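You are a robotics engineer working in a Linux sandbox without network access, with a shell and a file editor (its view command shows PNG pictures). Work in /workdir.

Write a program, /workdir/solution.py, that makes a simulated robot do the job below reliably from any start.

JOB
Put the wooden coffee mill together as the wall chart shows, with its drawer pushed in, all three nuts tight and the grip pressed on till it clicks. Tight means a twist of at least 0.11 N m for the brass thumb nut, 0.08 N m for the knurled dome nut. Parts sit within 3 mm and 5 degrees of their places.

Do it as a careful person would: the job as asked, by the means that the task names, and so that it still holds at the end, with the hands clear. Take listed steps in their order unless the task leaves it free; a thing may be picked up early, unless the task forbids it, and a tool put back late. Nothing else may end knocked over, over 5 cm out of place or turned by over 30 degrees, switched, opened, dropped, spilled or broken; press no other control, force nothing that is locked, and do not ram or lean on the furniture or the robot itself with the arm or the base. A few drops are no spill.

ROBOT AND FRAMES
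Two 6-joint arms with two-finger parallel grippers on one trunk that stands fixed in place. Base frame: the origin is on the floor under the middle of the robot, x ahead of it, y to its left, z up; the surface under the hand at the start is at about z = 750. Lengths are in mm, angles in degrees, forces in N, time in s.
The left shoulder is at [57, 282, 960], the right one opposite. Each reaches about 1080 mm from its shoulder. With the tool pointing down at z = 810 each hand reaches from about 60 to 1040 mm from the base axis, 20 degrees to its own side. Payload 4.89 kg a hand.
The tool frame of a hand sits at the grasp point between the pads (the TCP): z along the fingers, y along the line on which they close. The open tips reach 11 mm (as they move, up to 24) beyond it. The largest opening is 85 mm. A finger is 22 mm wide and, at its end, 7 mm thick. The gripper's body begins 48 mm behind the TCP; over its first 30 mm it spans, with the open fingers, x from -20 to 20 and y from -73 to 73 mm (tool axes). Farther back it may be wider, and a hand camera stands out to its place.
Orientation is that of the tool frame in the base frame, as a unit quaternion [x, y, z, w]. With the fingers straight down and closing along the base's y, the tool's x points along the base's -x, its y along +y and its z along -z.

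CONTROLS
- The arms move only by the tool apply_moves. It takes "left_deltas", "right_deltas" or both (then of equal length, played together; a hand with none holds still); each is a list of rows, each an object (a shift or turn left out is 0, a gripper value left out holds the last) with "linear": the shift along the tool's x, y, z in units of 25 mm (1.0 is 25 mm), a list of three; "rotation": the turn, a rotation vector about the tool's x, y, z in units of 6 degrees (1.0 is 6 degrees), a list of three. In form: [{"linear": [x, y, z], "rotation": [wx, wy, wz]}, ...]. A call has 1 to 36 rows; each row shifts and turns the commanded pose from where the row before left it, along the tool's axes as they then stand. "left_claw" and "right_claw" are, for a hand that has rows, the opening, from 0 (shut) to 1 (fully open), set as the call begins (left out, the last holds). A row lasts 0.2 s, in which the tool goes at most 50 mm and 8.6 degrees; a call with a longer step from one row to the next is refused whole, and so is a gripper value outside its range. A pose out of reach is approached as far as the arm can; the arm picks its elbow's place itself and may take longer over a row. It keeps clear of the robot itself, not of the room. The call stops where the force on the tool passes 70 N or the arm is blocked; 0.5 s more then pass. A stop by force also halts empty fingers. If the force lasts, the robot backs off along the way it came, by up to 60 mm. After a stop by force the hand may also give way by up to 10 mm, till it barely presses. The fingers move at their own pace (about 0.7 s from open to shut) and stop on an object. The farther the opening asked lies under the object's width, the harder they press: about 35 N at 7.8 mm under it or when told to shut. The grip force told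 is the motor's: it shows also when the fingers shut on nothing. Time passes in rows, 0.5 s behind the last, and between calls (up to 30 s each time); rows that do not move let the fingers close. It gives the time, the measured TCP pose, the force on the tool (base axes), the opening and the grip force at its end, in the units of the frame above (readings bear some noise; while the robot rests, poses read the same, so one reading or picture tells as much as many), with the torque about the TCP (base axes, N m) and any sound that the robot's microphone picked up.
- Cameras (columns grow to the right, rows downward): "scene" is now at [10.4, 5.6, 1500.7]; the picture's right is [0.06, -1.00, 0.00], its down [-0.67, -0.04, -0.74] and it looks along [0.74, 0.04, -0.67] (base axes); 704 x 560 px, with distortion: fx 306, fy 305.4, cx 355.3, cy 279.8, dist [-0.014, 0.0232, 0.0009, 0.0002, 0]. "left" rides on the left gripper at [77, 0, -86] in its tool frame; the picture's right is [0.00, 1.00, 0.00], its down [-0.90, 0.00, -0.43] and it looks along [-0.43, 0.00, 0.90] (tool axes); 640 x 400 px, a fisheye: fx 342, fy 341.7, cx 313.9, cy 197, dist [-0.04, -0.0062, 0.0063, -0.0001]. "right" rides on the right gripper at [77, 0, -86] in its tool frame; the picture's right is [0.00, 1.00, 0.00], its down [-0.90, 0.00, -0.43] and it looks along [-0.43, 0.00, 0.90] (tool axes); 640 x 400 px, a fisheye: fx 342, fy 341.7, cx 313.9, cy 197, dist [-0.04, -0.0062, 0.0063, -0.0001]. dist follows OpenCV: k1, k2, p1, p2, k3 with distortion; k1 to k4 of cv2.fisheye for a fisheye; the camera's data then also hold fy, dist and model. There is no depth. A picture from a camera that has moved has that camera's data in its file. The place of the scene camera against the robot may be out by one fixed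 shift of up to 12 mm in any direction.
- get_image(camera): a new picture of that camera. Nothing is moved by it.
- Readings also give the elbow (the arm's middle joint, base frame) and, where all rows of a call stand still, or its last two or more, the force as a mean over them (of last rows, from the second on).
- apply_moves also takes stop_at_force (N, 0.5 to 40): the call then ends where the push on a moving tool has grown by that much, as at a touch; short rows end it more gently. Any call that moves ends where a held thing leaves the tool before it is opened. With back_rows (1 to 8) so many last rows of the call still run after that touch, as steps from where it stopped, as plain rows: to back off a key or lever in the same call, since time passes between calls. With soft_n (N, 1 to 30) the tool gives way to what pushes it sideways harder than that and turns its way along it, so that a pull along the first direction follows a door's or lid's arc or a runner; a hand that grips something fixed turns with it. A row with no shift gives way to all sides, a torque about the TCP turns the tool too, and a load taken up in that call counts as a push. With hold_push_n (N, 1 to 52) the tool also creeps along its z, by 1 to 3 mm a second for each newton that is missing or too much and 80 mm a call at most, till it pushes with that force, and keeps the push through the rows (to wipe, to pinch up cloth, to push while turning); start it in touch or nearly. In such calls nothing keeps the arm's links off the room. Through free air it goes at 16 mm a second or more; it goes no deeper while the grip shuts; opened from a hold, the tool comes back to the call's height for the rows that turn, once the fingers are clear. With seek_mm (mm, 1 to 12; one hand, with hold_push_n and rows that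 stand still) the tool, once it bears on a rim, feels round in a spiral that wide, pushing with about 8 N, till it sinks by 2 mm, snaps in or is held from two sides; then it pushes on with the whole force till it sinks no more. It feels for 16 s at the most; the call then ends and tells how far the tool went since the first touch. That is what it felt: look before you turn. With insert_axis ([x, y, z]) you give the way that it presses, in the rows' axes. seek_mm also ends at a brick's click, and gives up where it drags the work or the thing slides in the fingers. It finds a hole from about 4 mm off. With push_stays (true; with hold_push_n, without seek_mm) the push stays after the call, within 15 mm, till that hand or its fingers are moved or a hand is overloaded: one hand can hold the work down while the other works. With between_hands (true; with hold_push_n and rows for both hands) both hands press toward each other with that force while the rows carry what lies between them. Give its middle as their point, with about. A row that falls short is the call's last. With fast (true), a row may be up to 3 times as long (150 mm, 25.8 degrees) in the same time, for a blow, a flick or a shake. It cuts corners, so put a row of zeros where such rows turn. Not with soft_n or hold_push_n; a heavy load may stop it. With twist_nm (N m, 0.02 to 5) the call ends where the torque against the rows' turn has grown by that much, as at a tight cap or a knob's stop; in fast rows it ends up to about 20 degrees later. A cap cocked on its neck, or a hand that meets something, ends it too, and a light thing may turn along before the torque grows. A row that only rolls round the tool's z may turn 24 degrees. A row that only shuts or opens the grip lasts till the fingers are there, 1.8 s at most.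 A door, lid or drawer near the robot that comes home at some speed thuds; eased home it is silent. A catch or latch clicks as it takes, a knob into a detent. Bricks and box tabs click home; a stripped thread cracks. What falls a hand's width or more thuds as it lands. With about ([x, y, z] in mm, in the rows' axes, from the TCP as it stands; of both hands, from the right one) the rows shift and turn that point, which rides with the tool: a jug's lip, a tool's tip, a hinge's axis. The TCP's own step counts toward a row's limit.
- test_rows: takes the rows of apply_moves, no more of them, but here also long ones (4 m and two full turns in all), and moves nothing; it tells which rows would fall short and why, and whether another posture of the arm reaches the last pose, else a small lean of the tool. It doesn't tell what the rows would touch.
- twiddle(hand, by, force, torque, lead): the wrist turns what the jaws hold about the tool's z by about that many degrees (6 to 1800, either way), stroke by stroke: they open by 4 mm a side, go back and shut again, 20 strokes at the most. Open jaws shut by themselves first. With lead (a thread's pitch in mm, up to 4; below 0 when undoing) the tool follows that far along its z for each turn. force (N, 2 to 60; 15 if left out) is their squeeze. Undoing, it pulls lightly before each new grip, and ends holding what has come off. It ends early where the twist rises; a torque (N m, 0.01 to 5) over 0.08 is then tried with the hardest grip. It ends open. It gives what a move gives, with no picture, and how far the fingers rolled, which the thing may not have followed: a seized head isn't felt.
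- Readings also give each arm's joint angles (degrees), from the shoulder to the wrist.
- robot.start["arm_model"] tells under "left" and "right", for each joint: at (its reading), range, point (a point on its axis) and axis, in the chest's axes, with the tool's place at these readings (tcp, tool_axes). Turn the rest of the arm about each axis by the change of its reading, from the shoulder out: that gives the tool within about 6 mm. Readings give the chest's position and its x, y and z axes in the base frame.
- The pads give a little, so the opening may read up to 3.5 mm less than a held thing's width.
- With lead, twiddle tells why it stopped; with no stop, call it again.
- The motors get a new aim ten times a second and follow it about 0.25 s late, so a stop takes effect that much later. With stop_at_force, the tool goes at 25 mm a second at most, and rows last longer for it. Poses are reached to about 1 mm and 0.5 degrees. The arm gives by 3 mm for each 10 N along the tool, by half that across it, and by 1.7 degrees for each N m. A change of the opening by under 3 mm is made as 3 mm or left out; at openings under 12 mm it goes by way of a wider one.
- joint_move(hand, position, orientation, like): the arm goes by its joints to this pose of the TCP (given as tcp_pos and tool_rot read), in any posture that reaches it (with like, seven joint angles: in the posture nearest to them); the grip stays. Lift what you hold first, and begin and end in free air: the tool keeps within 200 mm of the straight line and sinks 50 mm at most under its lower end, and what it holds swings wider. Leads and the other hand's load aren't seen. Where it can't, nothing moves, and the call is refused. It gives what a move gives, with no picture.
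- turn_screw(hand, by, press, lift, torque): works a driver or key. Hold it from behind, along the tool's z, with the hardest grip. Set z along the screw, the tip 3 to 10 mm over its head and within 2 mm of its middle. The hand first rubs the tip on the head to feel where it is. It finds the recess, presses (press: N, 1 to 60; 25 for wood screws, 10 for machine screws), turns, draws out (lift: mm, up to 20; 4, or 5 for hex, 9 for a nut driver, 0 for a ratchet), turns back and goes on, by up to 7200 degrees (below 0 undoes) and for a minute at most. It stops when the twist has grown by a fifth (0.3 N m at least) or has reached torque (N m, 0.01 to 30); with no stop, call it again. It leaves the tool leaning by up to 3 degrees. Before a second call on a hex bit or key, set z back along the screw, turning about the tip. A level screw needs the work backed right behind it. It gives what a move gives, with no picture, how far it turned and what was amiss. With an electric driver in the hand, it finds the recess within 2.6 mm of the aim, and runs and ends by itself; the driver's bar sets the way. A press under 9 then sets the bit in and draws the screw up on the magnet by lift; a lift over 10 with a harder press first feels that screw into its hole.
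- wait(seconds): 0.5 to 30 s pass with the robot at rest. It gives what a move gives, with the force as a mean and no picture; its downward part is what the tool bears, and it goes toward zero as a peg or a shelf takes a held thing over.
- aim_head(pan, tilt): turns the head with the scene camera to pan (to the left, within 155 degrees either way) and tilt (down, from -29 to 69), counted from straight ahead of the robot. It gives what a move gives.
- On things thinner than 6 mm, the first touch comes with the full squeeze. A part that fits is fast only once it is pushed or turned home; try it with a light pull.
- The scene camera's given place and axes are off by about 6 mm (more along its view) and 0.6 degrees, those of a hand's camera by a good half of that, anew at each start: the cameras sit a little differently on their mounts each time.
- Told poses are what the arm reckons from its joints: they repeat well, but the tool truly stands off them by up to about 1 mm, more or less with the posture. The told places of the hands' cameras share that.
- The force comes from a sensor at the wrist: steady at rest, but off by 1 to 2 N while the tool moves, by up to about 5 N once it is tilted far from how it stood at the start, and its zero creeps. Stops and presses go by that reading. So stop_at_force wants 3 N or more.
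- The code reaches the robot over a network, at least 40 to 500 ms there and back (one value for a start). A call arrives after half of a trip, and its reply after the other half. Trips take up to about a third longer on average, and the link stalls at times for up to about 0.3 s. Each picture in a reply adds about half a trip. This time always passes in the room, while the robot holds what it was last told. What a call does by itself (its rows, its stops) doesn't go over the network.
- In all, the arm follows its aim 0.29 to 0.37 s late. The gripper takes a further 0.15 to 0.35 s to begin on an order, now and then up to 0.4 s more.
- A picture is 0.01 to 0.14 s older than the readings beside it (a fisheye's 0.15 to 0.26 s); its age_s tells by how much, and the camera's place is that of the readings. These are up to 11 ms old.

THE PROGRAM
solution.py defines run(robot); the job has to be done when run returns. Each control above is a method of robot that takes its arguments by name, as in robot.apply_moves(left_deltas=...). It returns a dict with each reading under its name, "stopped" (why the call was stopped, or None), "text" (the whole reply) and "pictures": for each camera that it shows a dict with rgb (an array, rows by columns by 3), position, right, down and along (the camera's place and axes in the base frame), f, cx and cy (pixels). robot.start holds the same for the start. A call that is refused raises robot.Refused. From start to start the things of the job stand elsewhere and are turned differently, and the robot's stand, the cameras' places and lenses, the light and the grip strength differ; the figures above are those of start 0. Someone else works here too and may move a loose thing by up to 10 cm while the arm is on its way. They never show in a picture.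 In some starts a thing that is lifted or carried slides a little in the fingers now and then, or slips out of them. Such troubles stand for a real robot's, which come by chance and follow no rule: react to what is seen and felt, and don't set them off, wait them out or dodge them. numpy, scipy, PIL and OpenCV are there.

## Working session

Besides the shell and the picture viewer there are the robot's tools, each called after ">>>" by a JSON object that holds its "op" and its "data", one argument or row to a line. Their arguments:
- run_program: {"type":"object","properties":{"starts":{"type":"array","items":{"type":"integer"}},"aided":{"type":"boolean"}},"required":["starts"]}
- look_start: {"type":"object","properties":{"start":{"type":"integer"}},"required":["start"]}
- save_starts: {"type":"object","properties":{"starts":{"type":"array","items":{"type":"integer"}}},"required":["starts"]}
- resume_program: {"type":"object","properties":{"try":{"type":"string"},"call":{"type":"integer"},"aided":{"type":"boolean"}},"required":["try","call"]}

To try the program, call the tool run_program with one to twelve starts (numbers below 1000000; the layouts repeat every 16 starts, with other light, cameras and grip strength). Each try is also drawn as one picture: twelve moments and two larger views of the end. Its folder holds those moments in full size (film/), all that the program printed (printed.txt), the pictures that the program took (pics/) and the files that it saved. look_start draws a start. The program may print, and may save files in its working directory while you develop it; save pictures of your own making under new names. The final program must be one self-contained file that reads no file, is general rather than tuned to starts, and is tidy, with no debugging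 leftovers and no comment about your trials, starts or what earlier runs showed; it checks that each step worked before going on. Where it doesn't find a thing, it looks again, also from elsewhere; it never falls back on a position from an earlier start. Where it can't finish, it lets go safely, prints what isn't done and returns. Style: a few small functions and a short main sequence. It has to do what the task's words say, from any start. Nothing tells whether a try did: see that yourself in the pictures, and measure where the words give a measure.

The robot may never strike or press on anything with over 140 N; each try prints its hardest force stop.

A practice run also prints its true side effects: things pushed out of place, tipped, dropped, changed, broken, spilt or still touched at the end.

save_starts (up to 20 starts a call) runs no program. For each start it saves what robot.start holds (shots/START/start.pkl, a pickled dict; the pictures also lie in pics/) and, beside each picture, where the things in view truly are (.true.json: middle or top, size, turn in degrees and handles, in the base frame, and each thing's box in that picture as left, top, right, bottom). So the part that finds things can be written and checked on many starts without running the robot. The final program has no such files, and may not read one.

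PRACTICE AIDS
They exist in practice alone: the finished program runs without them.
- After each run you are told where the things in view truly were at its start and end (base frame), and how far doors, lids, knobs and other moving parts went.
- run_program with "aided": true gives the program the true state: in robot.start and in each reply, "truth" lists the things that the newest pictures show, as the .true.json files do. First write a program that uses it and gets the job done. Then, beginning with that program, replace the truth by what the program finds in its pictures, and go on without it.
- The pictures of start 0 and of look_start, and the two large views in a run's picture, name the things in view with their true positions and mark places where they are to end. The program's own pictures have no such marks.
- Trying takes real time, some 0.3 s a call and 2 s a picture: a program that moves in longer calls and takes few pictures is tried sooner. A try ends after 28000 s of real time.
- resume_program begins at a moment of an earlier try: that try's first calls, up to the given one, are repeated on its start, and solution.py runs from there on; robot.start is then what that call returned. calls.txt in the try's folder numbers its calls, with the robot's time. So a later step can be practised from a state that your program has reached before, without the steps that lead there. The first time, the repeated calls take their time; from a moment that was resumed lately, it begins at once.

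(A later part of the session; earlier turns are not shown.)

```bash
cd /workdir/runs; grep -v -E "  (mill|load) .*True|find .* True need 0.4" 020_start35/log.txt | cut -c1-215 | sed -n '20,150p'
```

```text
#109 t258 STEP stack grinding ring wall 454
#109 t258   plan grinding ring right 9.8 [ 894. -168.  788.] y45 t25 tips [ 0.2  0.2 15.8]
#112 t265   find grinding ring True need 0.25 [0.59, 0.52, 0.51, 0.0] [ 899.5 -160.3  754. ][0. 0. 0.] ERR [0.6 0.7 0.5] (true z754.0 yaw -90.0 tilt 0)
#112 t265   plan grinding ring right 9.8 [ 894. -166.  788.] y45 t25 tips [ 0.2  0.2 15.8]
#125 t295     apply_moves {'stop_at_force': 4} [683.6  62.8 859.6] F [-1.2 -0.4 -1.2] | stopped in row 12 (right hand): touch
#125 t295   lower True [684.  62. 859.] y75 t25 off [-0.1  0.6  1. ] F [-1.2 -0.4 -1.2]
#128 t301   seated grinding ring 0.77 h -0.7 [ 0.1 -0.5 -1. ][ 0.1  0.6 -0. ] ERR [0.3 1.2 0.5] (true z824.0 yaw -60.0 tilt 0)
#128 t301 STEP stack hopper wall 531
#128 t301   plan hopper right 3.4 [886. -65. 796.] y30 t15 tips [ 0.7  0.4 29.2]
#131 t307   find hopper True need 0.25 [0.64, 0.56, 0.0] [886.7 -62.8 754. ][0. 0. 0.] ERR [-0.1  0.2  0. ] (true z754.0 yaw -90.0 tilt 0)
#131 t307   plan hopper right 3.3 [885. -64. 796.] y30 t15 tips [ 0.7  0.4 29.2]
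#144 t337     apply_moves {'stop_at_force': 4} [684.   67.7 877.9] F [-0.6 -0.7  1.1] | stopped in row 11 (right hand): touch
#144 t337   lower True [684.  69. 878.] y45 t15 off [-0.4 -1.   0.3] F [-0.6 -0.7  1.1]
#147 t342   seated hopper 0.67 h 1.9 [ 0.1 -1.2  0.3][-2.3  0.6 -0. ] ERR [ 0.6  0.3 -0. ] (true z836.0 yaw -75.0 tilt 0)
#147 t342 STEP stack bridge wall 597
#147 t342   plan bridge left 6.1 [793. 187. 787.] y-0 t0 tips [-0.  0.  2.]
#152 t353   find bridge True need 0.25 [0.6, 0.56, 0.55, 0.52] [793.7 186.4 761. ][0.  0.  0.4] ERR [-0.3 -0.6  0. ] (true z761.0 yaw 0.0 tilt 0)
#152 t353   plan bridge left 7.0 [794. 186. 788.] y0 t0 tips [ 0.  -0.   3.2]
#165 t382   lower True [685.  69. 903.] y90 t-0 off [ 0.5 -0.2 -2.1] F [ 0.5 -0.1  0.6]
#168 t386   seated bridge 0.72 h -0.9 [-0.5 -0.2 -1.9][ 0.1 -1.   0. ] ERR [ 0.2 -0.4 -0. ] (true z874.0 yaw 90.0 tilt 0)
#168 t386 STEP screw_thumb_nut_on left thumb nut wall 664
#168 t386   plan left thumb nut left 2.6 [729. 233. 783.] y0 t0 tips [0.  0.  5.1]
#171 t393   find left thumb nut True need 0.25 [0.69, 0.6, 0.47, 0.0] [730.6 232.6 754. ][0. 0. 0.] ERR [-0.3 -0.4  0. ] (true z754.0 yaw 140.0 tilt 0)
#171 t393   plan left thumb nut left 2.3 [731. 233. 783.] y-15 t0 tips [ 0.  -0.   5.1]
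#182 t413   load left thumb nut False [0.64, 0.74] shift [ 1.9  0.1 -2.2] turn [-0.   2.8  0. ] gap 19.2 ERR [-1.7  1.3  2.3] (true z896.0 yaw 112.0 tilt 1)
#191 t428     apply_moves {'stop_at_force': 4} [686.3 118.3 920.6] F [-0.1  0.   0.5] | stopped in row 4 (left hand): touch
#193 t431     apply_moves {'stop_at_force': 4} [687.4 118.4 920.7] F [-0.4 -0.2  0.8] | stopped in row 4 (left hand): touch
#195 t434     apply_moves {'stop_at_force': 4} [687.2 119.6 920.7] F [-0.2 -0.7  0.6] | stopped in row 4 (left hand): touch
#197 t438     apply_moves {'stop_at_force': 4} [684.9 120.  917.3] F [0.  0.1 0.5] | stopped in row 4 (left hand): touch
#197 t438   lower True [686. 119. 910.] y-45 t4 off [-1.5  1.4  7.2] F [0.  0.1 0.5]
#200 t441   seated left thumb nut 0.76 h 6.7 [-0.2  0.2  6.5][ 0.6 -0.7 -0. ] ERR [-0.7  0.3 -6. ] (true z888.0 yaw 112.0 tilt 0)
#207 t516     twiddle {'hand': 'left', 'by': 1800, 'lead': 1.0, 'torque': 0.15} [685.8 119.2 914.2] F [-0.3 -0.1 -0.6] | fingers rolled: 1070.0 / strokes: 7
#210 t587     twiddle {'hand': 'left', 'by': 1800, 'lead': 1.0, 'torque': 0.15} [686.1 119.2 912.7] F [0.  0.1 0. ] | fingers rolled: 1070.0 / strokes: 7
#213 t620     twiddle {'hand': 'left', 'by': 1800, 'lead': 1.0, 'torque': 0.15} [685.6 118.7 912.5] F [-0.3 -0.3 -0.1] | fingers rolled: 140.0 / strokes: 4 / stopped: the twist at the wrist rose to the torque asked 
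#216 t624   seated left thumb nut 0.83 h 1.3 [-0.1  0.2  0.9][ 2.3  0.9 -0. ] ERR [-1.9 -0.1 -0. ] (true z882.0 yaw -33.0 tilt 0)
#216 t624 STEP screw_thumb_nut_on right thumb nut wall 1048
#216 t624   plan right thumb nut left 7.8 [722. 308. 788.] y-90 t0 tips [-0.  -0.   9.9]
#220 t633   find right thumb nut True need 0.25 [0.71, 0.6, 0.43, 0.0] [723.6 308.8 754. ][0. 0. 0.] ERR [-0.3 -0.2  0. ] (true z754.0 yaw -90.0 tilt 0)
#220 t633   plan right thumb nut left 7.6 [724. 309. 788.] y-90 t0 tips [-0.  -0.   9.9]
#233 t658     apply_moves {'stop_at_force': 4} [683.3  21.8 925.1] F [ 0.1 -0.5  0.4] | stopped in row 5 (left hand): touch
#235 t662     apply_moves {'stop_at_force': 4} [685.5  21.3 922.3] F [ 0.  -0.6  0.8] | stopped in row 7 (left hand): touch
#235 t662   lower True [684.  22. 916.] y-46 t0 off [ 1.6 -0.2  5.8] F [ 0.  -0.6  0.8]
#238 t665   seated right thumb nut 0.80 h 8.4 [0.6 0.9 8.1][ 1.1  1.1 -0. ] ERR [-2.5  0.3 -6. ] (true z888.0 yaw -46.0 tilt 0)
#246 t744     twiddle {'hand': 'right', 'by': 1800, 'lead': 1.0, 'torque': 0.15} [685.8  21.  914.3] F [-0.3 -0.3  0.2] | fingers rolled: 1030.0 / strokes: 7
#249 t790     twiddle {'hand': 'right', 'by': 1800, 'lead': 1.0, 'torque': 0.15} [686.3  21.2 913.9] F [-0.4 -0.1 -0.1] | fingers rolled: 376.0 / strokes: 5 / stopped: the twist at the wrist rose to the torque asked
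#252 t793   seated right thumb nut 0.71 h 2.8 [-0.3 -0.3  2.5][-0.4  1.7  0. ] ERR [-0.4  0.2 -2. ] (true z884.0 yaw -20.0 tilt 0)
#252 t793 STEP stack spacer wall 1310
#252 t793   plan spacer right 6.0 [ 772. -100.  781.] y45 t0 tips [0.  0.  2.8]
#256 t800   find spacer True need 0.25 [0.86, 0.74, 0.0] [771.3 -98.6 754. ][0. 0. 0.] ERR [0.3 0.4 0. ] (true z754.0 yaw -90.0 tilt 0)
#256 t800   plan spacer right 6.0 [771. -99. 781.] y45 t0 tips [0.  0.  2.8]
#269 t829     apply_moves {'stop_at_force': 4} [684.6  70.  910.8] F [-0.4  0.4  0.6] | stopped in row 30 (right hand): touch
#269 t829   lower True [684.  70. 912.] y45 t0 off [ 0.5 -0.3 -1.2] F [-0.4  0.4  0.6]
#272 t833   seated spacer 0.82 h 0.3 [-0.8 -0.6  0.2][-0.7  0.1  0. ] ERR [ 1.4  0.8 -0. ] (true z884.0 yaw -103.0 tilt 0)
#272 t833 STEP stack setting wheel wall 1366
#272 t833   plan setting wheel right 3.8 [766. -46. 780.] y90 t0 tips [0.  0.  2.4]
#275 t839   find setting wheel True need 0.25 [0.71, 0.62, 0.0] [764.8 -44.4 754. ][0. 0. 0.] ERR [-0.2  0.6  0.4] (true z754.0 yaw -90.0 tilt 0)
#275 t839   plan setting wheel right 3.7 [765. -44. 780.] y90 t0 tips [0.  0.  2.4]
#288 t865     apply_moves {'stop_at_force': 4} [685.6  71.5 921.8] F [-0.3  0.1  1. ] | stopped in row 22 (right hand): touch
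#288 t865   lower True [685.  71. 922.] y45 t0 off [ 0.9  0.2 -0.1] F [-0.3  0.1  1. ]
#291 t869   seated setting wheel 0.86 h 1.2 [-0.5  0.1  0.8][ 1.3 -1.  -0. ] ERR [ 0.7 -0.1  0.3] (true z896.0 yaw -135.0 tilt 0)
#291 t869 STEP stack crank wall 1416
#291 t869   plan crank right 5.4 [815. -64. 780.] y-90 t0 tips [24.   0.   2.1]
#294 t877   find crank True need 0.25 [0.74, 0.65, 0.45, 0.0] [813.8 -39.9 754. ][ -0.   -0.  -90.1] ERR [-0.3 -0.3  0. ] (true z754.0 yaw -90.0 tilt 0)
#294 t877   plan crank right 4.9 [814. -64. 780.] y-90 t0 tips [24.   0.   2.1]
#307 t903     apply_moves {'stop_at_force': 4} [708.8  63.6 930.2] F [-0.1 -0.2  1.3] | stopped in row 16 (right hand): touch
#307 t903   lower True [709.  63. 930.] y-15 t-0 off [-0.4  0.3 -0.3] F [-0.1 -0.2  1.3]
#310 t907   seated crank 0.56 h 1.4 [-0.3  1.   0.9][ 0.9  2.9 -0.5] ERR [ 0.  -0.4  2. ] (true z897.0 yaw -16.0 tilt 7)
#310 t907 STEP screw_dome_nut_on dome nut wall 1463
#310 t907   plan dome nut right 2.3 [ 765. -159.  781.] y75 t0 tips [0. 0. 3.]
#313 t914   find dome nut True need 0.25 [0.56, 0.51, 0.3, 0.28] [ 764.7 -158.2  754. ][0. 0. 0.] ERR [-0.2  0.8  0. ] (true z754.0 yaw -90.0 tilt 0)
#313 t914   plan dome nut right 2.1 [ 765. -158.  781.] y75 t0 tips [0. 0. 3.]
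#326 t938     apply_moves {'stop_at_force': 4} [685.7  70.7 948.8] F [0.  0.1 0.4] | stopped in row 7 (right hand): touch
#326 t938   lower True [685.  71. 941.] y45 t0 off [ 0.5 -0.4  8.1] F [0.  0.1 0.4]
#329 t942   seated dome nut 0.73 h 11.1 [-0.6 -1.  10.6][-2.1  1.3 -0. ] ERR [-0.3 -0.3 -8. ] (true z922.0 yaw -119.0 tilt 0)
#342 t1036     twiddle {'hand': 'right', 'by': 1800, 'lead': 1.25, 'torque': 0.14} [684.4  73.3 945.6] F [-0.4 -0.1  0.1] | fingers rolled: 1020.0 / strokes: 7
#345 t1105     twiddle {'hand': 'right', 'by': 1800, 'lead': 1.25, 'torque': 0.14} [684.   72.8 943. ] F [-0.3 -0.1  0.1] | fingers rolled: 1020.0 / strokes: 7
#348 t1143     twiddle {'hand': 'right', 'by': 1800, 'lead': 1.25, 'torque': 0.14} [684.8  72.7 945.6] F [-0.2  0.   0.1] | fingers rolled: 121.0 / strokes: 5 / stopped: the twist at the wrist rose to the torque ask
#351 t1146   seated dome nut 0.54 h 4.3 [-0.2 -0.8  4.1][-1.1  0.3  0. ] ERR [ 2.1 -3.2 -0. ] (true z914.0 yaw -143.0 tilt 2)
#351 t1146 MISHAP the dome nut does not go down tight | last fit 0.54
#370 t1204     twiddle {'hand': 'right', 'by': 1800, 'lead': 1.25, 'torque': 0.14} [686.8  70.8 958.4] F [-0.7  0.8  0.3] | fingers rolled: 0.0 / strokes: 1 / stopped: the grip shut on nothing
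#373 t1209     twiddle {'hand': 'right', 'by': 1800, 'lead': 1.25, 'torque': 0.14} [686.1  68.8 958.5] F [-0.4  0.4  0. ] | fingers rolled: 0.0 / strokes: 0 / stopped: the jaws are shut, and hold nothing
#376 t1214     twiddle {'hand': 'right', 'by': 1800, 'lead': 1.25, 'torque': 0.14} [686.1  68.7 958.5] F [-0.5  0.1  0. ] | fingers rolled: 0.0 / strokes: 0 / stopped: the jaws are shut, and hold nothing
#379 t1219     twiddle {'hand': 'right', 'by': 1800, 'lead': 1.25, 'torque': 0.14} [686.1  68.8 958.5] F [-0.4  0.3  0.1] | fingers rolled: 0.0 / strokes: 0 / stopped: the jaws are shut, and hold nothing
#382 t1224     twiddle {'hand': 'right', 'by': 1800, 'lead': 1.25, 'torque': 0.14} [686.2  68.8 958.5] F [-0.3  0.2  0.1] | fingers rolled: 0.0 / strokes: 0 / stopped: the jaws are shut, and hold nothing
#386 t1229   seated dome nut 0.56 h 1.4 [ 0.3 -0.6  1.1][-1.6 -0.7 -0. ] ERR [ 1.7 -3.7 -0. ] (true z914.0 yaw -143.0 tilt 2)
#386 t1229 MISHAP the dome nut does not go down tight | last fit 0.56
#404 t1285     twiddle {'hand': 'right', 'by': 1800, 'lead': 1.25, 'torque': 0.14} [686.6  70.3 958.6] F [-0.8  0.4 -0.2] | fingers rolled: 8.0 / strokes: 1 / stopped: the grip shut on nothing
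#407 t1291     twiddle {'hand': 'right', 'by': 1800, 'lead': 1.25, 'torque': 0.14} [686.6  68.5 958.5] F [-0.7  0.5 -0.2] | fingers rolled: 0.0 / strokes: 0 / stopped: the jaws are shut, and hold nothing
#410 t1296     twiddle {'hand': 'right', 'by': 1800, 'lead': 1.25, 'torque': 0.14} [686.7  68.5 958.5] F [-0.4  0.5 -0.2] | fingers rolled: 0.0 / strokes: 0 / stopped: the jaws are shut, and hold nothing
#413 t1301     twiddle {'hand': 'right', 'by': 1800, 'lead': 1.25, 'torque': 0.14} [687.7  68.6 958.5] F [-0.5  0.6 -0.2] | fingers rolled: 0.0 / strokes: 0 / stopped: the jaws are shut, and hold nothing
#416 t1306     twiddle {'hand': 'right', 'by': 1800, 'lead': 1.25, 'torque': 0.14} [686.3  68.5 958.7] F [-0.3  0.3  0. ] | fingers rolled: 0.0 / strokes: 0 / stopped: the jaws are shut, and hold nothing
#420 t1310   seated dome nut 0.55 h -0.4 [-0.3 -0.1 -0.5][-0.3 -0.2 -0. ] ERR [ 0.9 -3.4 -0. ] (true z914.0 yaw -143.0 tilt 2)
#420 t1310 MISHAP the dome nut does not go down tight | last fit 0.55
#440 t1367     twiddle {'hand': 'right', 'by': 1800, 'lead': 1.25, 'torque': 0.14} [686.5  72.  948.6] F [-0.6  0.2  0.5] | fingers rolled: 0.0 / strokes: 2 / stopped: the twist at the wrist rose to the torque asked
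#443 t1370   seated dome nut 0.57 h 0.3 [0.  0.1 0.2][-0.1  0.   0. ] ERR [ 0.9 -3.6 -0. ] (true z914.0 yaw -146.0 tilt 2)
#445 t1376 STEP point_crank crank wall 2679
#458 t1406 STEP press_grip_on grip wall 2722
#458 t1406   plan grip right 7.7 [ 615. -158.  780.] y40 t-30 tips [ 3.8 -0.  19.8]
#461 t1414   find grip True need 0.25 [0.67, 0.58, 0.47, 0.38] [ 591.5 -179.7  763.4][-32.   88.9  30.4] ERR [ 1.2 -0.2 -0.5] (true z750.0 yaw 40.0 tilt 91)
#461 t1414   plan grip right 7.7 [ 620. -156.  776.] y40 t-48 tips [ 2.3 -0.  19.8]
#468 t1430   load grip False [0.31, 0.72] shift [ 1.  -0.5  4.2] turn [ 0.  -7.7 -0. ] gap 26.4 ERR [ 0.4 -0.7 -0. ] (true z940.0 yaw -166.0 tilt 6)
#477 t1446   lower True [677.  -9. 951.] y44 t38 off [ 1.1 -0.9  1.5] F [-1.9  0.   6.9]
#481 t1455     apply_moves {'stop_at_force': 5} [686.1  -0.6 968.6] F [-0.5  0.3  2.1] | stopped in row 9 (right hand): touch
#482 t1458     apply_moves {'hold_push_n': 15} [686.6  -1.2 966. ] F [-0.6 -0.9 14.1] | heard: snap
#484 t1462 STEP slide_drawer_in drawer wall 2796
#494 t1481 END wall 2808
```

View /workdir/runs/020_start35/film.png

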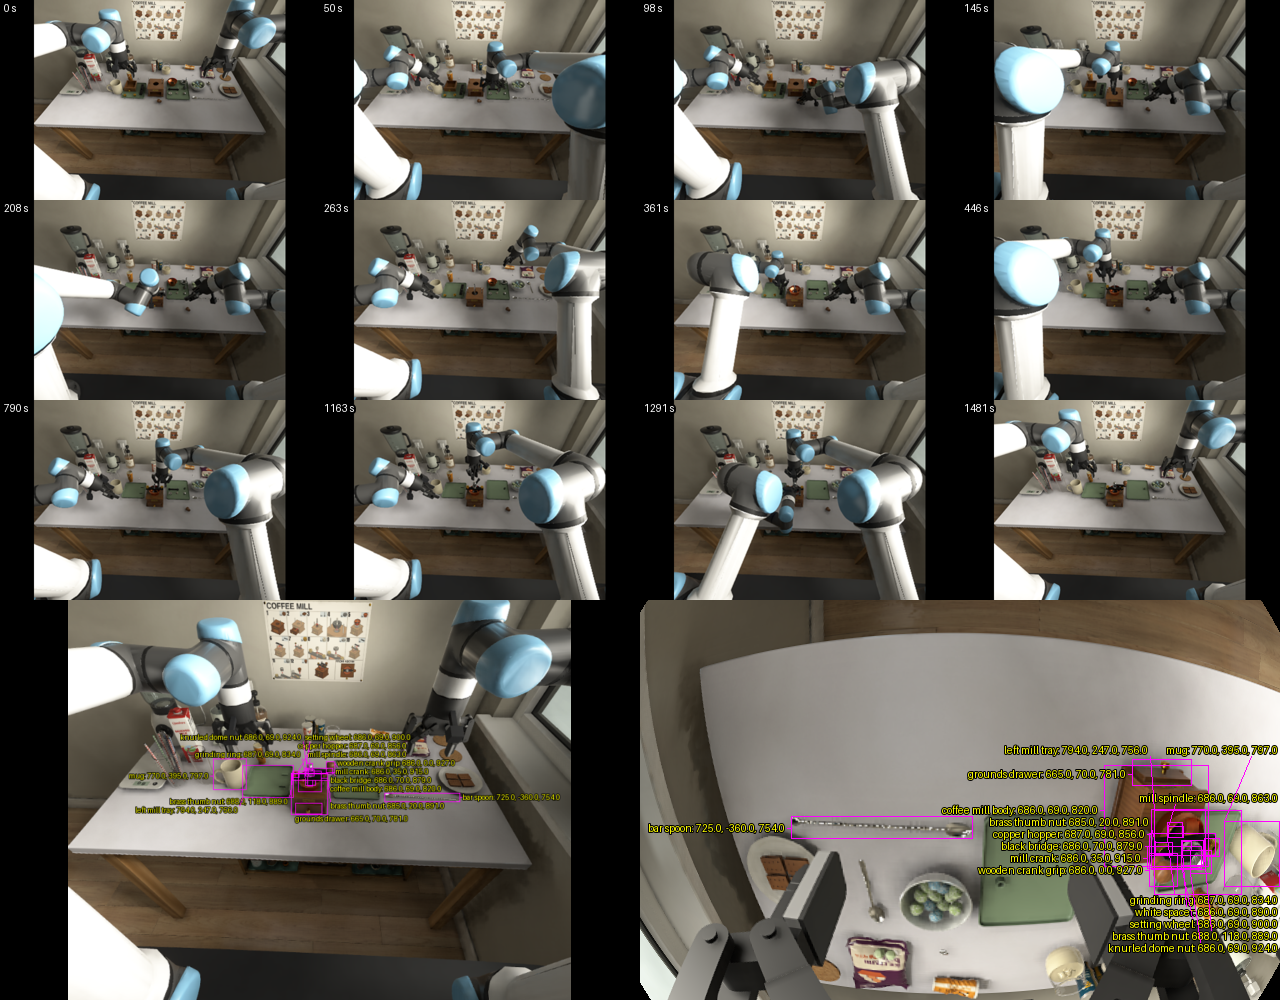

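```bash
cd /workdir/runs; for s in 44 38; do echo == $s; grep -E "MISHAP|STEP|twiddle|lower|seated|seek|False|left the tool|hold_push|reach" 020_start$s/log.txt | sed -e "s/{'hand'.*torque': \(0\.[0-9]*\)}/\1/" -e 's/the twist at the wrist rose to the torque asked for/TIGHT/' | cut -c1-175 ; done
```

```text
== 44
#36 t92 STEP draw_mill_out body wall 216
#50 t114 STEP slide_drawer_in drawer wall 247
#88 t180 STEP stack spindle wall 341
#107 t218   lower True [737.  70. 888.] y45 t0 off [ 0.1  0.2 -1.6] F [-0.2  0.3  1. ]
#110 t222   seated spindle 0.65 h -0.2 [-0.4  0.2 -0.3][ 0.3 -0.1  0. ] ERR [0.8 1.4 0.5] (true z804.0 yaw -90.0 tilt 0)
#110 t222 STEP stack grinding ring wall 408
#126 t252   lower True [736.  63. 857.] y75 t26 off [0.  0.1 2.3] F [-0.9  0.1 -1.5]
#129 t256   seated grinding ring 0.77 h 0.1 [-0.3  0.4 -1. ][ 0.5  2.2 -0. ] ERR [0.6 0.5 0.5] (true z824.0 yaw -60.0 tilt 0)
#129 t256 STEP stack hopper wall 473
#145 t286   lower True [737.  69. 876.] y61 t25 off [0.3 0.1 0.1] F [-0.9 -0.2  1.1]
#148 t291   seated hopper 0.81 h 1.1 [0.6 0.1 0.9][-0.  -0.2  0. ] ERR [-0.4  0.6 -0. ] (true z836.0 yaw -59.0 tilt 0)
#148 t291 STEP stack bridge wall 531
#166 t323   lower True [738.  69. 901.] y-90 t-1 off [ 0.   0.3 -1.1] F [0.2 0.8 1. ]
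#169 t326   seated bridge 0.80 h -0.1 [ 0.2 -0.1 -1.1][ 0.1 -0.9  0.3] ERR [-0.1 -1.8 -0. ] (true z874.0 yaw -89.0 tilt 0)
#169 t326 STEP screw_thumb_nut_on left thumb nut wall 589
#189 t358   lower True [743. 113. 911.] y-45 t0 off [-0.2  1.6  6.5] F [0.6 0.  0.8]
#192 t361   seated left thumb nut 0.76 h 5.5 [-0.1  0.2  5.4][-0.3 -0.9  0. ] ERR [ 1.3 -2.  -6. ] (true z888.0 yaw -132.0 tilt 0)
#199 t435     twiddle 0.15 [738.3 118.8 913.3] F [1.  0.9 0.1] | fingers rolled: 1060.0 / strokes: 7
#202 t504     twiddle 0.15 [738.9 120.2 911.7] F [ 0.7  0.4 -0.3] | fingers rolled: 1060.0 / strokes: 7
#205 t534     twiddle 0.15 [738.5 119.5 912.1] F [0.5 0.1 0. ] | fingers rolled: 104.0 / strokes: 4 / stopped: TIGHT
#208 t538   seated left thumb nut 0.81 h 0.6 [-0.3  0.2  0.4][ 0.8 -1.1 -0. ] ERR [ 1.3 -0.6 -0. ] (true z882.0 yaw 148.0 tilt 0)
#208 t538 STEP screw_thumb_nut_on right thumb nut wall 954
#225 t564   lower True [744.  17. 912.] y-44 t1 off [-0.1 -0.6  4.9] F [0.4 0.  0.7]
#228 t567   seated right thumb nut 0.81 h 6.8 [-0.   0.4  6.6][0.8 0.8 0. ] ERR [ 0.2 -1.4 -6. ] (true z888.0 yaw -134.0 tilt 0)
#237 t645     twiddle 0.15 [739.2  22.5 913.8] F [-0.5 -0.3  0.6] | fingers rolled: 1030.0 / strokes: 7
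#240 t722     twiddle 0.15 [739.   22.1 911.2] F [-0.7  0.2  0.4] | fingers rolled: 933.0 / strokes: 8
#243 t752     twiddle 0.15 [739.6  22.8 912.4] F [-0.2 -0.5  0.2] | fingers rolled: 131.0 / strokes: 4 / stopped: TIGHT
#246 t755   seated right thumb nut 0.71 h 0.5 [ 0.  -0.   0.1][-0.9  2.3 -0. ] ERR [ 0.   0.3 -0. ] (true z882.0 yaw -108.0 tilt 0)
#246 t755 STEP stack spacer wall 1298
#263 t785   lower True [737.  71. 917.] y45 t0 off [ 0.   0.1 -0.7] F [-0.1 -0.1  2. ]
#266 t788   seated spacer 0.73 h -0.0 [-0.6 -0.5 -0.1][-0.3  0.1  0. ] ERR [ 1.5  0.8 -0. ] (true z884.0 yaw 66.0 tilt 0)
#266 t788 STEP stack setting wheel wall 1350
#282 t814   lower True [738.  72. 921.] y45 t-1 off [0.2 0.3 0.1] F [ 0.2 -1.   1.7]
#285 t817   seated setting wheel 0.84 h 1.9 [-0.2 -0.6  1.4][ 1.  -1.9  0. ] ERR [0.7 1.2 0.3] (true z896.0 yaw 81.0 tilt 0)
#285 t817 STEP stack crank wall 1393
#288 t824   find crank False need 0.25 [0.04, 0.0] [862.8 -33.5 754. ][ -0.   -0.  -92.3] ERR [ 9.4 69.1  0. ] (true z754.0 yaw -90.0 tilt 0)
#288 t824 MISHAP the crank is not where it was | last fit 0.23
#308 t860   lower True [762.  65. 933.] y-14 t1 off [ 0.7  0.4 -1.3] F [ 0.2 -0.8  2.2]
#311 t862   seated crank 0.49 h 1.1 [0.6 0.2 1. ][-0.   0.3 -0.1] ERR [-0.5  0.4  2. ] (true z896.0 yaw -15.0 tilt 8)
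#311 t862 STEP screw_dome_nut_on dome nut wall 1450
#325 t884   load dome nut False [0.65, 0.78] shift [ 2.3 -0.3 -2.7] turn [ 0.   1.4 -0. ] gap 21.6 ERR [-0.5 -0.9  3.4] (true z929.0 yaw -119.0 tilt 0)
#347 t927     apply_moves {'hold_push_n': 12, 'seek_mm': 3} [737.4  72.2 948.9] F [0.4 0.7 9.5] | the right tool went since the first touch: [-1.9, -1.1, -0.6]
#347 t927   lower False [740.  74. 938.] y45 t2 off [-2.3 -1.6 10.9] F [0.4 0.7 9.5]
#353 t933   load dome nut False [0.59, 0.7] shift [-2.1  0.1  1.1] turn [ 0.  12.1 -0. ] gap 21.3 ERR [1.  0.5 1.1] (true z931.0 yaw -113.0 tilt 1)
#362 t943   lower True [736.  70. 939.] y45 t14 off [-0.5 -0.4  8.9] F [-0.2 -0.1  1. ]
#365 t946   seated dome nut 0.64 h 10.4 [-0.3 -1.1 10.1][-1.6  0.5 -0. ] ERR [-0.3  1.3 -8. ] (true z922.0 yaw -113.0 tilt 0)
#379 t1038     twiddle 0.14 [738.2  74.9 946.7] F [ 0.  -0.4  0.7] | fingers rolled: 1020.0 / strokes: 7
#382 t1107     twiddle 0.14 [738.5  75.1 942.9] F [-0.9 -0.1  0.9] | fingers rolled: 1020.0 / strokes: 7
#385 t1126     twiddle 0.14 [739.   75.3 945.4] F [-0.2 -0.4  0.1] | fingers rolled: 76.0 / strokes: 3 / stopped: TIGHT
#388 t1129   seated dome nut 0.54 h 2.3 [0.3 0.2 2.2][-0.3 -0.2  0. ] ERR [ 0.1 -2.9 -0. ] (true z914.0 yaw -112.0 tilt 2)
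#390 t1134 STEP point_crank crank wall 2357
#402 t1160 STEP press_grip_on grip wall 2396
#418 t1190   lower True [732.  16. 948.] y120 t-44 off [-0.2 -0.5 -1.8] F [ 0.8 -1.9  4. ]
#425 t1205     apply_moves {'hold_push_n': 22} [739.4   1.8 965.6] F [-0.7 -4.3 22. ] | heard: snap
#427 t1209 STEP slide_drawer_in drawer wall 2471
== 38
#41 t96 STEP draw_mill_out body wall 241
#54 t116 STEP slide_drawer_in drawer wall 271
#103 t196 MISHAP the drawer does not go home | last fit 0.66
#107 t199 STEP stack spindle wall 388
#119 t222   load spindle False [0.57, 0.72] shift [-4.  -0.8  4.2] turn [-0.2  3.2  0. ] gap 11.6 ERR [ 1.6  2.5 -4.1] (true z902.0 yaw -90.0 tilt 0)
#128 t236   lower True [687. -81. 891.] y45 t3 off [-0.1 -0.  -1.3] F [-0.5  0.7 -0.1]
#131 t241   seated spindle 0.71 h 3.4 [-0.8  1.8  3.2][ 0.8 -0.2  0. ] ERR [-1.2 -2.   0.5] (true z804.0 yaw -90.0 tilt 0)
#131 t241 STEP stack grinding ring wall 459
#147 t271   lower True [688. -86. 860.] y75 t26 off [ 0.1  0.3 -0.9] F [ 0.9 -0.7  1.4]
#150 t275   seated grinding ring 0.78 h -0.8 [-0.1 -1.2 -2.3][-3.   1.4  0. ] ERR [-0.4  0.6  0.5] (true z824.0 yaw -60.0 tilt 0)
#150 t275 STEP stack hopper wall 518
#166 t304   lower True [689. -77. 879.] y45 t1 off [ 0.6  0.1 -1.1] F [0.3 0.7 2.5]
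#169 t308   seated hopper 0.72 h 0.6 [ 0.7 -0.1  0.3][0.1 0.3 0. ] ERR [-1.9 -0.7 -0. ] (true z836.0 yaw -60.0 tilt 0)
#169 t308 STEP stack bridge wall 576
#187 t338   lower True [691. -76. 902.] y-89 t-1 off [ 0.  -0.1 -1.7] F [-0.1 -1.5  2. ]
#190 t340   seated bridge 0.81 h -0.3 [ 0.6  0.1 -0.8][ 0.  -0.5 -0. ] ERR [ 0.4 -0.  -0. ] (true z874.0 yaw -89.0 tilt 0)
#190 t340 STEP screw_thumb_nut_on left thumb nut wall 626
#206 t364   lower True [691. -28. 916.] y-45 t1 off [0.2 0.4 6.1] F [-0.2  0.3  0.8]
#209 t367   seated left thumb nut 0.77 h 6.3 [-0.1 -0.1  6.2][-0.5  0.5 -0. ] ERR [ 0.6  0.3 -6. ] (true z888.0 yaw -44.0 tilt 0)
#216 t439     twiddle 0.15 [690.1 -26.5 914.7] F [0.3 1.  0.5] | fingers rolled: 1080.0 / strokes: 7
#219 t507     twiddle 0.15 [690.3 -26.4 912.1] F [ 0.4  0.  -0.2] | fingers rolled: 1080.0 / strokes: 7
#222 t528     twiddle 0.15 [690.4 -26.9 913. ] F [0.9 0.2 0. ] | fingers rolled: 87.0 / strokes: 3 / stopped: TIGHT
#225 t532   seated left thumb nut 0.84 h 0.5 [-0.1 -0.2  0.2][ 1.5 -0.3  0. ] ERR [ 0.7  0.7 -0. ] (true z882.0 yaw -143.0 tilt 0)
#225 t532 STEP screw_thumb_nut_on right thumb nut wall 942
#242 t555   lower True [ 692. -124.  911.] y-44 t-0 off [-0.1 -0.   6.2] F [ 0.9  0.5 -1.4]
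#245 t558   seated right thumb nut 0.76 h 4.0 [-0.4  0.1  4. ][-0.1 -0.4  0. ] ERR [ 0.9 -0.6 -6. ] (true z888.0 yaw -136.0 tilt 0)
#254 t633     twiddle 0.15 [ 692.5 -124.   913.3] F [ 0.5 -0.9 -0.1] | fingers rolled: 1040.0 / strokes: 7
#257 t700     twiddle 0.15 [ 691.  -124.5  910.4] F [ 0.  -0.7 -0.4] | fingers rolled: 860.0 / strokes: 7
#260 t722     twiddle 0.15 [ 691.6 -124.2  912. ] F [ 0.3 -0.3 -0.3] | fingers rolled: 113.0 / strokes: 3 / stopped: TIGHT
#263 t724   seated right thumb nut 0.80 h 1.6 [-0.2  0.   1.5][-0.8  0.   0. ] ERR [-1.9  0.5 -0. ] (true z882.0 yaw -51.0 tilt 0)
#263 t724 STEP stack spacer wall 1244
#274 t744   load spacer False [0.58, 0.67] shift [-6.1  0.1  9.5] turn [ 0.   5.5 -0. ] gap 16.0 ERR [ 3.9  4.4 -9.7] (true z934.0 yaw 137.0 tilt 0)
#296 t793     apply_moves {'hold_push_n': 12, 'seek_mm': 3} [688.7 -77.2 910.5] F [-0.5 -0.8  1.5] | the right tool went since the first touch: [2.8, 4.7, -38.9] / stopped in 
#297 t793   lower True [685. -82. 920.] y45 t5 off [ 4.   4.4 -9.3] F [-0.5 -0.8  1.5]
#300 t796   seated spacer 0.80 h 3.1 [-0.8  0.5  3. ][ 0.1 -0.4 -0. ] ERR [-1.3 -1.8 -0. ] (true z884.0 yaw 139.0 tilt 0)
#300 t796 STEP stack setting wheel wall 1363
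#310 t811   load setting wheel False [0.51, 0.59] shift [-1.4  0.8  2.5] turn [-0.   0.4  0. ] gap 27.6 ERR [ 1.3  0.3 -3. ] (true z937.0 yaw -157.0 tilt 1)
#323 t829   lower True [690. -78. 924.] y45 t0 off [ 0.5  1.8 -2. ] F [-0.1 -0.6  3.1]
#326 t832   seated setting wheel 0.81 h 1.1 [-0.9  0.9  0.9][ 0.5 -0.7  0. ] ERR [-0.1 -1.   0.3] (true z896.0 yaw -157.0 tilt 0)
#326 t832 STEP stack crank wall 1418
#342 t860   lower True [714. -81. 932.] y-15 t-0 off [-0.1  0.7 -1. ] F [ 0.1 -1.3  1.1]
#345 t862   seated crank 0.53 h 0.3 [0.3 0.3 0.1][ 0.  1. -0.] ERR [-0.9 -0.5  2. ] (true z896.0 yaw -15.0 tilt 8)
#345 t862 STEP screw_dome_nut_on dome nut wall 1460
#361 t887   lower True [692. -74. 941.] y46 t1 off [-0.   0.1  9. ] F [-0.3 -1.   1.4]
#364 t890   seated dome nut 0.83 h 10.4 [-0.9 -0.5 10.1][-1.5  0.9 -0. ] ERR [-1.1 -0.4 -8. ] (true z922.0 yaw -133.0 tilt 0)
#377 t977     twiddle 0.14 [690.7 -73.4 946.5] F [ 0.  -0.2  0.2] | fingers rolled: 1030.0 / strokes: 7
#380 t1045     twiddle 0.14 [691.8 -72.8 944.8] F [ 0.1 -0.7 -0.2] | fingers rolled: 1030.0 / strokes: 7
#383 t1064     twiddle 0.14 [691.7 -73.4 945.2] F [-0.5 -0.5 -0.5] | fingers rolled: 86.0 / strokes: 3 / stopped: TIGHT
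#386 t1067   seated dome nut 0.44 h 0.3 [0.1 0.2 0.2][-0.1  0.4  0. ] ERR [-2.5 -2.7 -0. ] (true z914.0 yaw -145.0 tilt 2)
#388 t1072 STEP point_crank crank wall 2288
#402 t1098 STEP press_grip_on grip wall 2330
#442 t1167   lower True [ 681. -142.  936.] y-13 t58 off [-1.2 -0.2 -1. ] F [ 0.5 -1.4  3.6]
#447 t1178     apply_moves {'hold_push_n': 15} [ 698.7 -146.3  964.8] F [ 0.5 -2.1 15.8] | heard: snap
#449 t1181 STEP slide_drawer_in drawer wall 2459
```

```bash
cd /workdir/runs; grep -E "MISHAP|twiddle|lower|seated|seek|False|left the tool|hold_push|reach|spacer" 020_start40/log.txt | sed -e "s/{'hand'.*torque': \(0\.[0-9]*\)}/\1/" -e 's/the twist at the wrist rose to the torque asked for/TIGHT/' | cut -c1-185 | head -60; python3 - <<'EOF'
import json
d = json.load(open('/workdir/shots/0/pics/000_scene.true.json'))
print(d.keys()); print([t for t in d['things'] if 'thumb' in t['name']][0])
EOF
```

```text
#22 t43   find spacer True need 0.4 [0.46, 0.46, 0.46, 0.46] [ 819.1 -149.6  754. ][0. 0. 0.] ERR [-1.8 -0.6  0. ] (true z754.0 yaw -90.0 tilt 0)
#22 t43   find spindle False need 0.4 [0.35, 0.35, 0.28, 0.25] [ 875.2 -215.4  754. ][0. 0. 0.] ERR [-1.7 -0.4  0.5] (true z754.0 yaw -90.0 tilt 0)
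#109 t213   load spindle False [0.52, 0.65] shift [-2.6  0.3  3.7] turn [ 0.   1.2 -0. ] gap 11.5 ERR [ 0.9  2.2 -3.4] (true z902.0 yaw -89.0 tilt 0)
#118 t227   lower True [731.  18. 891.] y46 t2 off [ 0.4 -0.3 -3.2] F [ 0.  -0.3 -0.6]
#121 t231   seated spindle 0.64 h 1.0 [-0.6  0.8  0.8][ 0.7 -0.   0. ] ERR [-1.4 -1.6  0.5] (true z804.0 yaw -89.0 tilt 0)
#145 t272   lower True [731.  10. 859.] y76 t27 off [-0.6 -0.9  0.7] F [-1.9 -0.2  0.1]
#148 t276   seated grinding ring 0.77 h -0.7 [ 0.3 -1.2 -2.5][-3.6  1.6 -0. ] ERR [-1.   1.8  0.5] (true z824.0 yaw -59.0 tilt 0)
#164 t305   lower True [732.  17. 878.] y76 t17 off [ 0.7 -0.2  0.5] F [ 1.2 -0.8  1.3]
#167 t309   seated hopper 0.62 h 0.0 [-0.2 -0.3 -0.9][-1.3  0.4 -0. ] ERR [-0.3 -0.9 -0. ] (true z836.0 yaw -29.0 tilt 0)
#185 t338   lower True [733.  18. 900.] y-89 t-0 off [ 1.  -0.5  0.2] F [ 0.4  0.9 -0.4]
#188 t341   seated bridge 0.83 h 0.2 [ 0.1  0.8 -0.2][-0.1 -0.4  0.2] ERR [-1.2 -0.5 -0. ] (true z874.0 yaw -89.0 tilt 0)
#204 t364   lower True [731.  68. 916.] y-44 t0 off [0.1 0.6 6.2] F [ 0.4  0.7 -0.4]
#207 t367   seated left thumb nut 0.88 h 7.0 [0.5 1.  6.8][ 1.3  0.2 -0. ] ERR [-1.5 -1.3 -6. ] (true z888.0 yaw -43.0 tilt 0)
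#214 t438     twiddle 0.15 [731.   68.1 914.7] F [ 0.5  0.5 -0.3] | fingers rolled: 1070.0 / strokes: 7
#217 t506     twiddle 0.15 [732.   67.8 912. ] F [ 0.3  1.5 -0.7] | fingers rolled: 1070.0 / strokes: 7
#220 t527     twiddle 0.15 [731.9  67.3 912.5] F [ 0.8  1.2 -0.7] | fingers rolled: 121.0 / strokes: 3 / stopped: TIGHT
#223 t529   seated left thumb nut 0.83 h 0.4 [-0.2  0.4  0.2][ 0.8  0.7 -0. ] ERR [-0.2 -0.6 -0. ] (true z882.0 yaw -145.0 tilt 0)
#240 t555   lower True [734. -30. 911.] y-43 t1 off [ 0.4 -0.   5.8] F [ 0.1  0.7 -0.1]
#243 t557   seated right thumb nut 0.76 h 7.3 [0.2 0.6 7.2][0.6 0.5 0. ] ERR [-0.6 -1.  -6. ] (true z888.0 yaw 24.0 tilt 0)
#252 t633     twiddle 0.15 [733.9 -29.3 914.3] F [ 0.3 -0.3 -0.3] | fingers rolled: 1030.0 / strokes: 7
#255 t700     twiddle 0.15 [733.5 -29.8 912.4] F [ 0.2 -0.8  0.1] | fingers rolled: 831.0 / strokes: 7
#258 t719     twiddle 0.15 [733.6 -29.5 913.3] F [-0.4  0.  -0.3] | fingers rolled: 71.0 / strokes: 2 / stopped: TIGHT
#261 t722   seated right thumb nut 0.68 h 2.0 [-0.   0.6  1.7][-0.   1.2 -0. ] ERR [-2.3 -0.4 -1. ] (true z883.0 yaw -124.0 tilt 0)
#261 t722 STEP stack spacer wall 1284
#261 t722   plan spacer right 6.0 [ 819. -150.  781.] y45 t0 tips [0.  0.  2.8]
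#265 t727   find spacer True need 0.25 [0.73, 0.64, 0.64, 0.51] [ 820.2 -148.9  754. ][0. 0. 0.] ERR [-0.8  0.1  0. ] (true z754.0 yaw -90.0 tilt 0)
#265 t727   plan spacer right 6.0 [ 820. -149.  781.] y45 t0 tips [0.  0.  2.8]
#272 t738   load spacer True [0.57, 0.6] shift [-0.1 -0.1  0. ] turn [-0.   0.1  0. ] gap 16.1 ERR [-0.1  0.3  0.1] (true z935.0 yaw -90.0 tilt 0)
#274 t740   load spacer False [0.54, 0.64] shift [-2.1  0.3  3.1] turn [-0.   3.3  0. ] gap 16.1 ERR [ 1.   1.9 -3.2] (true z933.0 yaw -88.0 tilt 0)
#277 t742   load spacer True [0.65, 0.69] shift [ 0.  -0.   0.1] turn [-0.   0.2  0. ] gap 16.1 ERR [ 0.5  2.2 -3.1] (true z937.0 yaw -88.0 tilt 3)
#279 t744   load spacer True [0.62, 0.6] shift [-0.  0.  0.] turn [-0.   0.1  0. ] gap 16.1 ERR [ 0.7  2.  -2.8] (true z936.0 yaw -89.0 tilt 4)
#281 t745   load spacer True [0.64, 0.63] shift [-0.1  0.   0.1] turn [-0.   0.1  0. ] gap 16.1 ERR [ 0.9  2.  -3.4] (true z931.0 yaw -88.0 tilt 4)
#296 t780     apply_moves {'hold_push_n': 12, 'seek_mm': 3} [731.   17.7 910.6] F [-0.4 -0.5  0.5] | the right tool went since the first touch: [5.1, 1.8, -39.3] / stopped in row 1 (rig
#297 t780   load spacer True [0.54, 0.54] shift [-0.   0.1 -0.2] turn [-0.   0.1  0. ] gap 16.1 ERR [ 1.   2.2 -3.5] (true z884.0 yaw -88.0 tilt 0)
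#297 t780   lower True [726.  16. 914.] y47 t4 off [ 5.1  2.2 -3.8] F [-0.4 -0.5  0.5]
#300 t783 MISHAP the spacer is not on its seat | last fit 0.75
#303 t787   plan spacer left 9.7 [731.  20. 912.] y-45 t-1 tips [0.  0.  0.4]
#308 t796   find spacer False need 0.25 [0.0, 0.0] [732.   20.1 887.5][0.5 0.5 1. ] ERR [-0.9  0.1  3.5] (true z884.0 yaw -88.0 tilt 0)
#308 t796 MISHAP the spacer is not where it was | last fit 0.88
#312 t801   plan spacer left 9.7 [733.  19. 910.] y-45 t-0 tips [ 0.  -0.   0.4]
#315 t805   find spacer False need 0.25 [0.0, 0.0] [732.8  19.2 885.7][-0.  -0.4  1.3] ERR [-0.2 -0.8  1.7] (true z884.0 yaw -88.0 tilt 0)
#315 t805 MISHAP the spacer is not where it was | last fit 0.88
#319 t810   plan spacer left 9.7 [732.  19. 911.] y-45 t-0 tips [ 0.  -0.   0.4]
#322 t814   find spacer False need 0.25 [0.0, 0.0] [732.2  19.7 886.3][-0.3 -0.1  1.6] ERR [-0.8 -0.3  2.3] (true z884.0 yaw -88.0 tilt 0)
#322 t814 MISHAP the spacer is not where it was | last fit 0.89
#326 t818   plan spacer left 9.7 [732.  19. 910.] y-45 t-0 tips [0.  0.  0.4]
#330 t824   find spacer False need 0.25 [0.0, 0.0] [732.5  19.3 885.7][0.2 0.2 1.4] ERR [-0.5 -0.7  1.7] (true z884.0 yaw -88.0 tilt 0)
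#330 t824 MISHAP the spacer is not where it was | last fit 0.91
#334 t828   plan spacer left 9.7 [733.  19. 910.] y-45 t-0 tips [ 0.  -0.   0.4]
#337 t832   find spacer False need 0.25 [0.0, 0.0] [733.   19.  884.9][-0.4 -0.1  1.4] ERR [-0.  -1.   0.9] (true z884.0 yaw -88.0 tilt 0)
#337 t832 MISHAP the spacer is not where it was | last fit 0.81
#337 t832 MISHAP giving up on the spacer | last fit 0.81
dict_keys(['time_s', 'things'])
{'name': 'brass thumb nut', 'centre': [724.0, 359.0, 761.0], 'size': [21.0, 21.0, 14.0], 'yaw': -90.0, 'tilt': 0, 'foot_top_z': [754.0, 768.0], 'box': [261, 290, 268, 297]}
```

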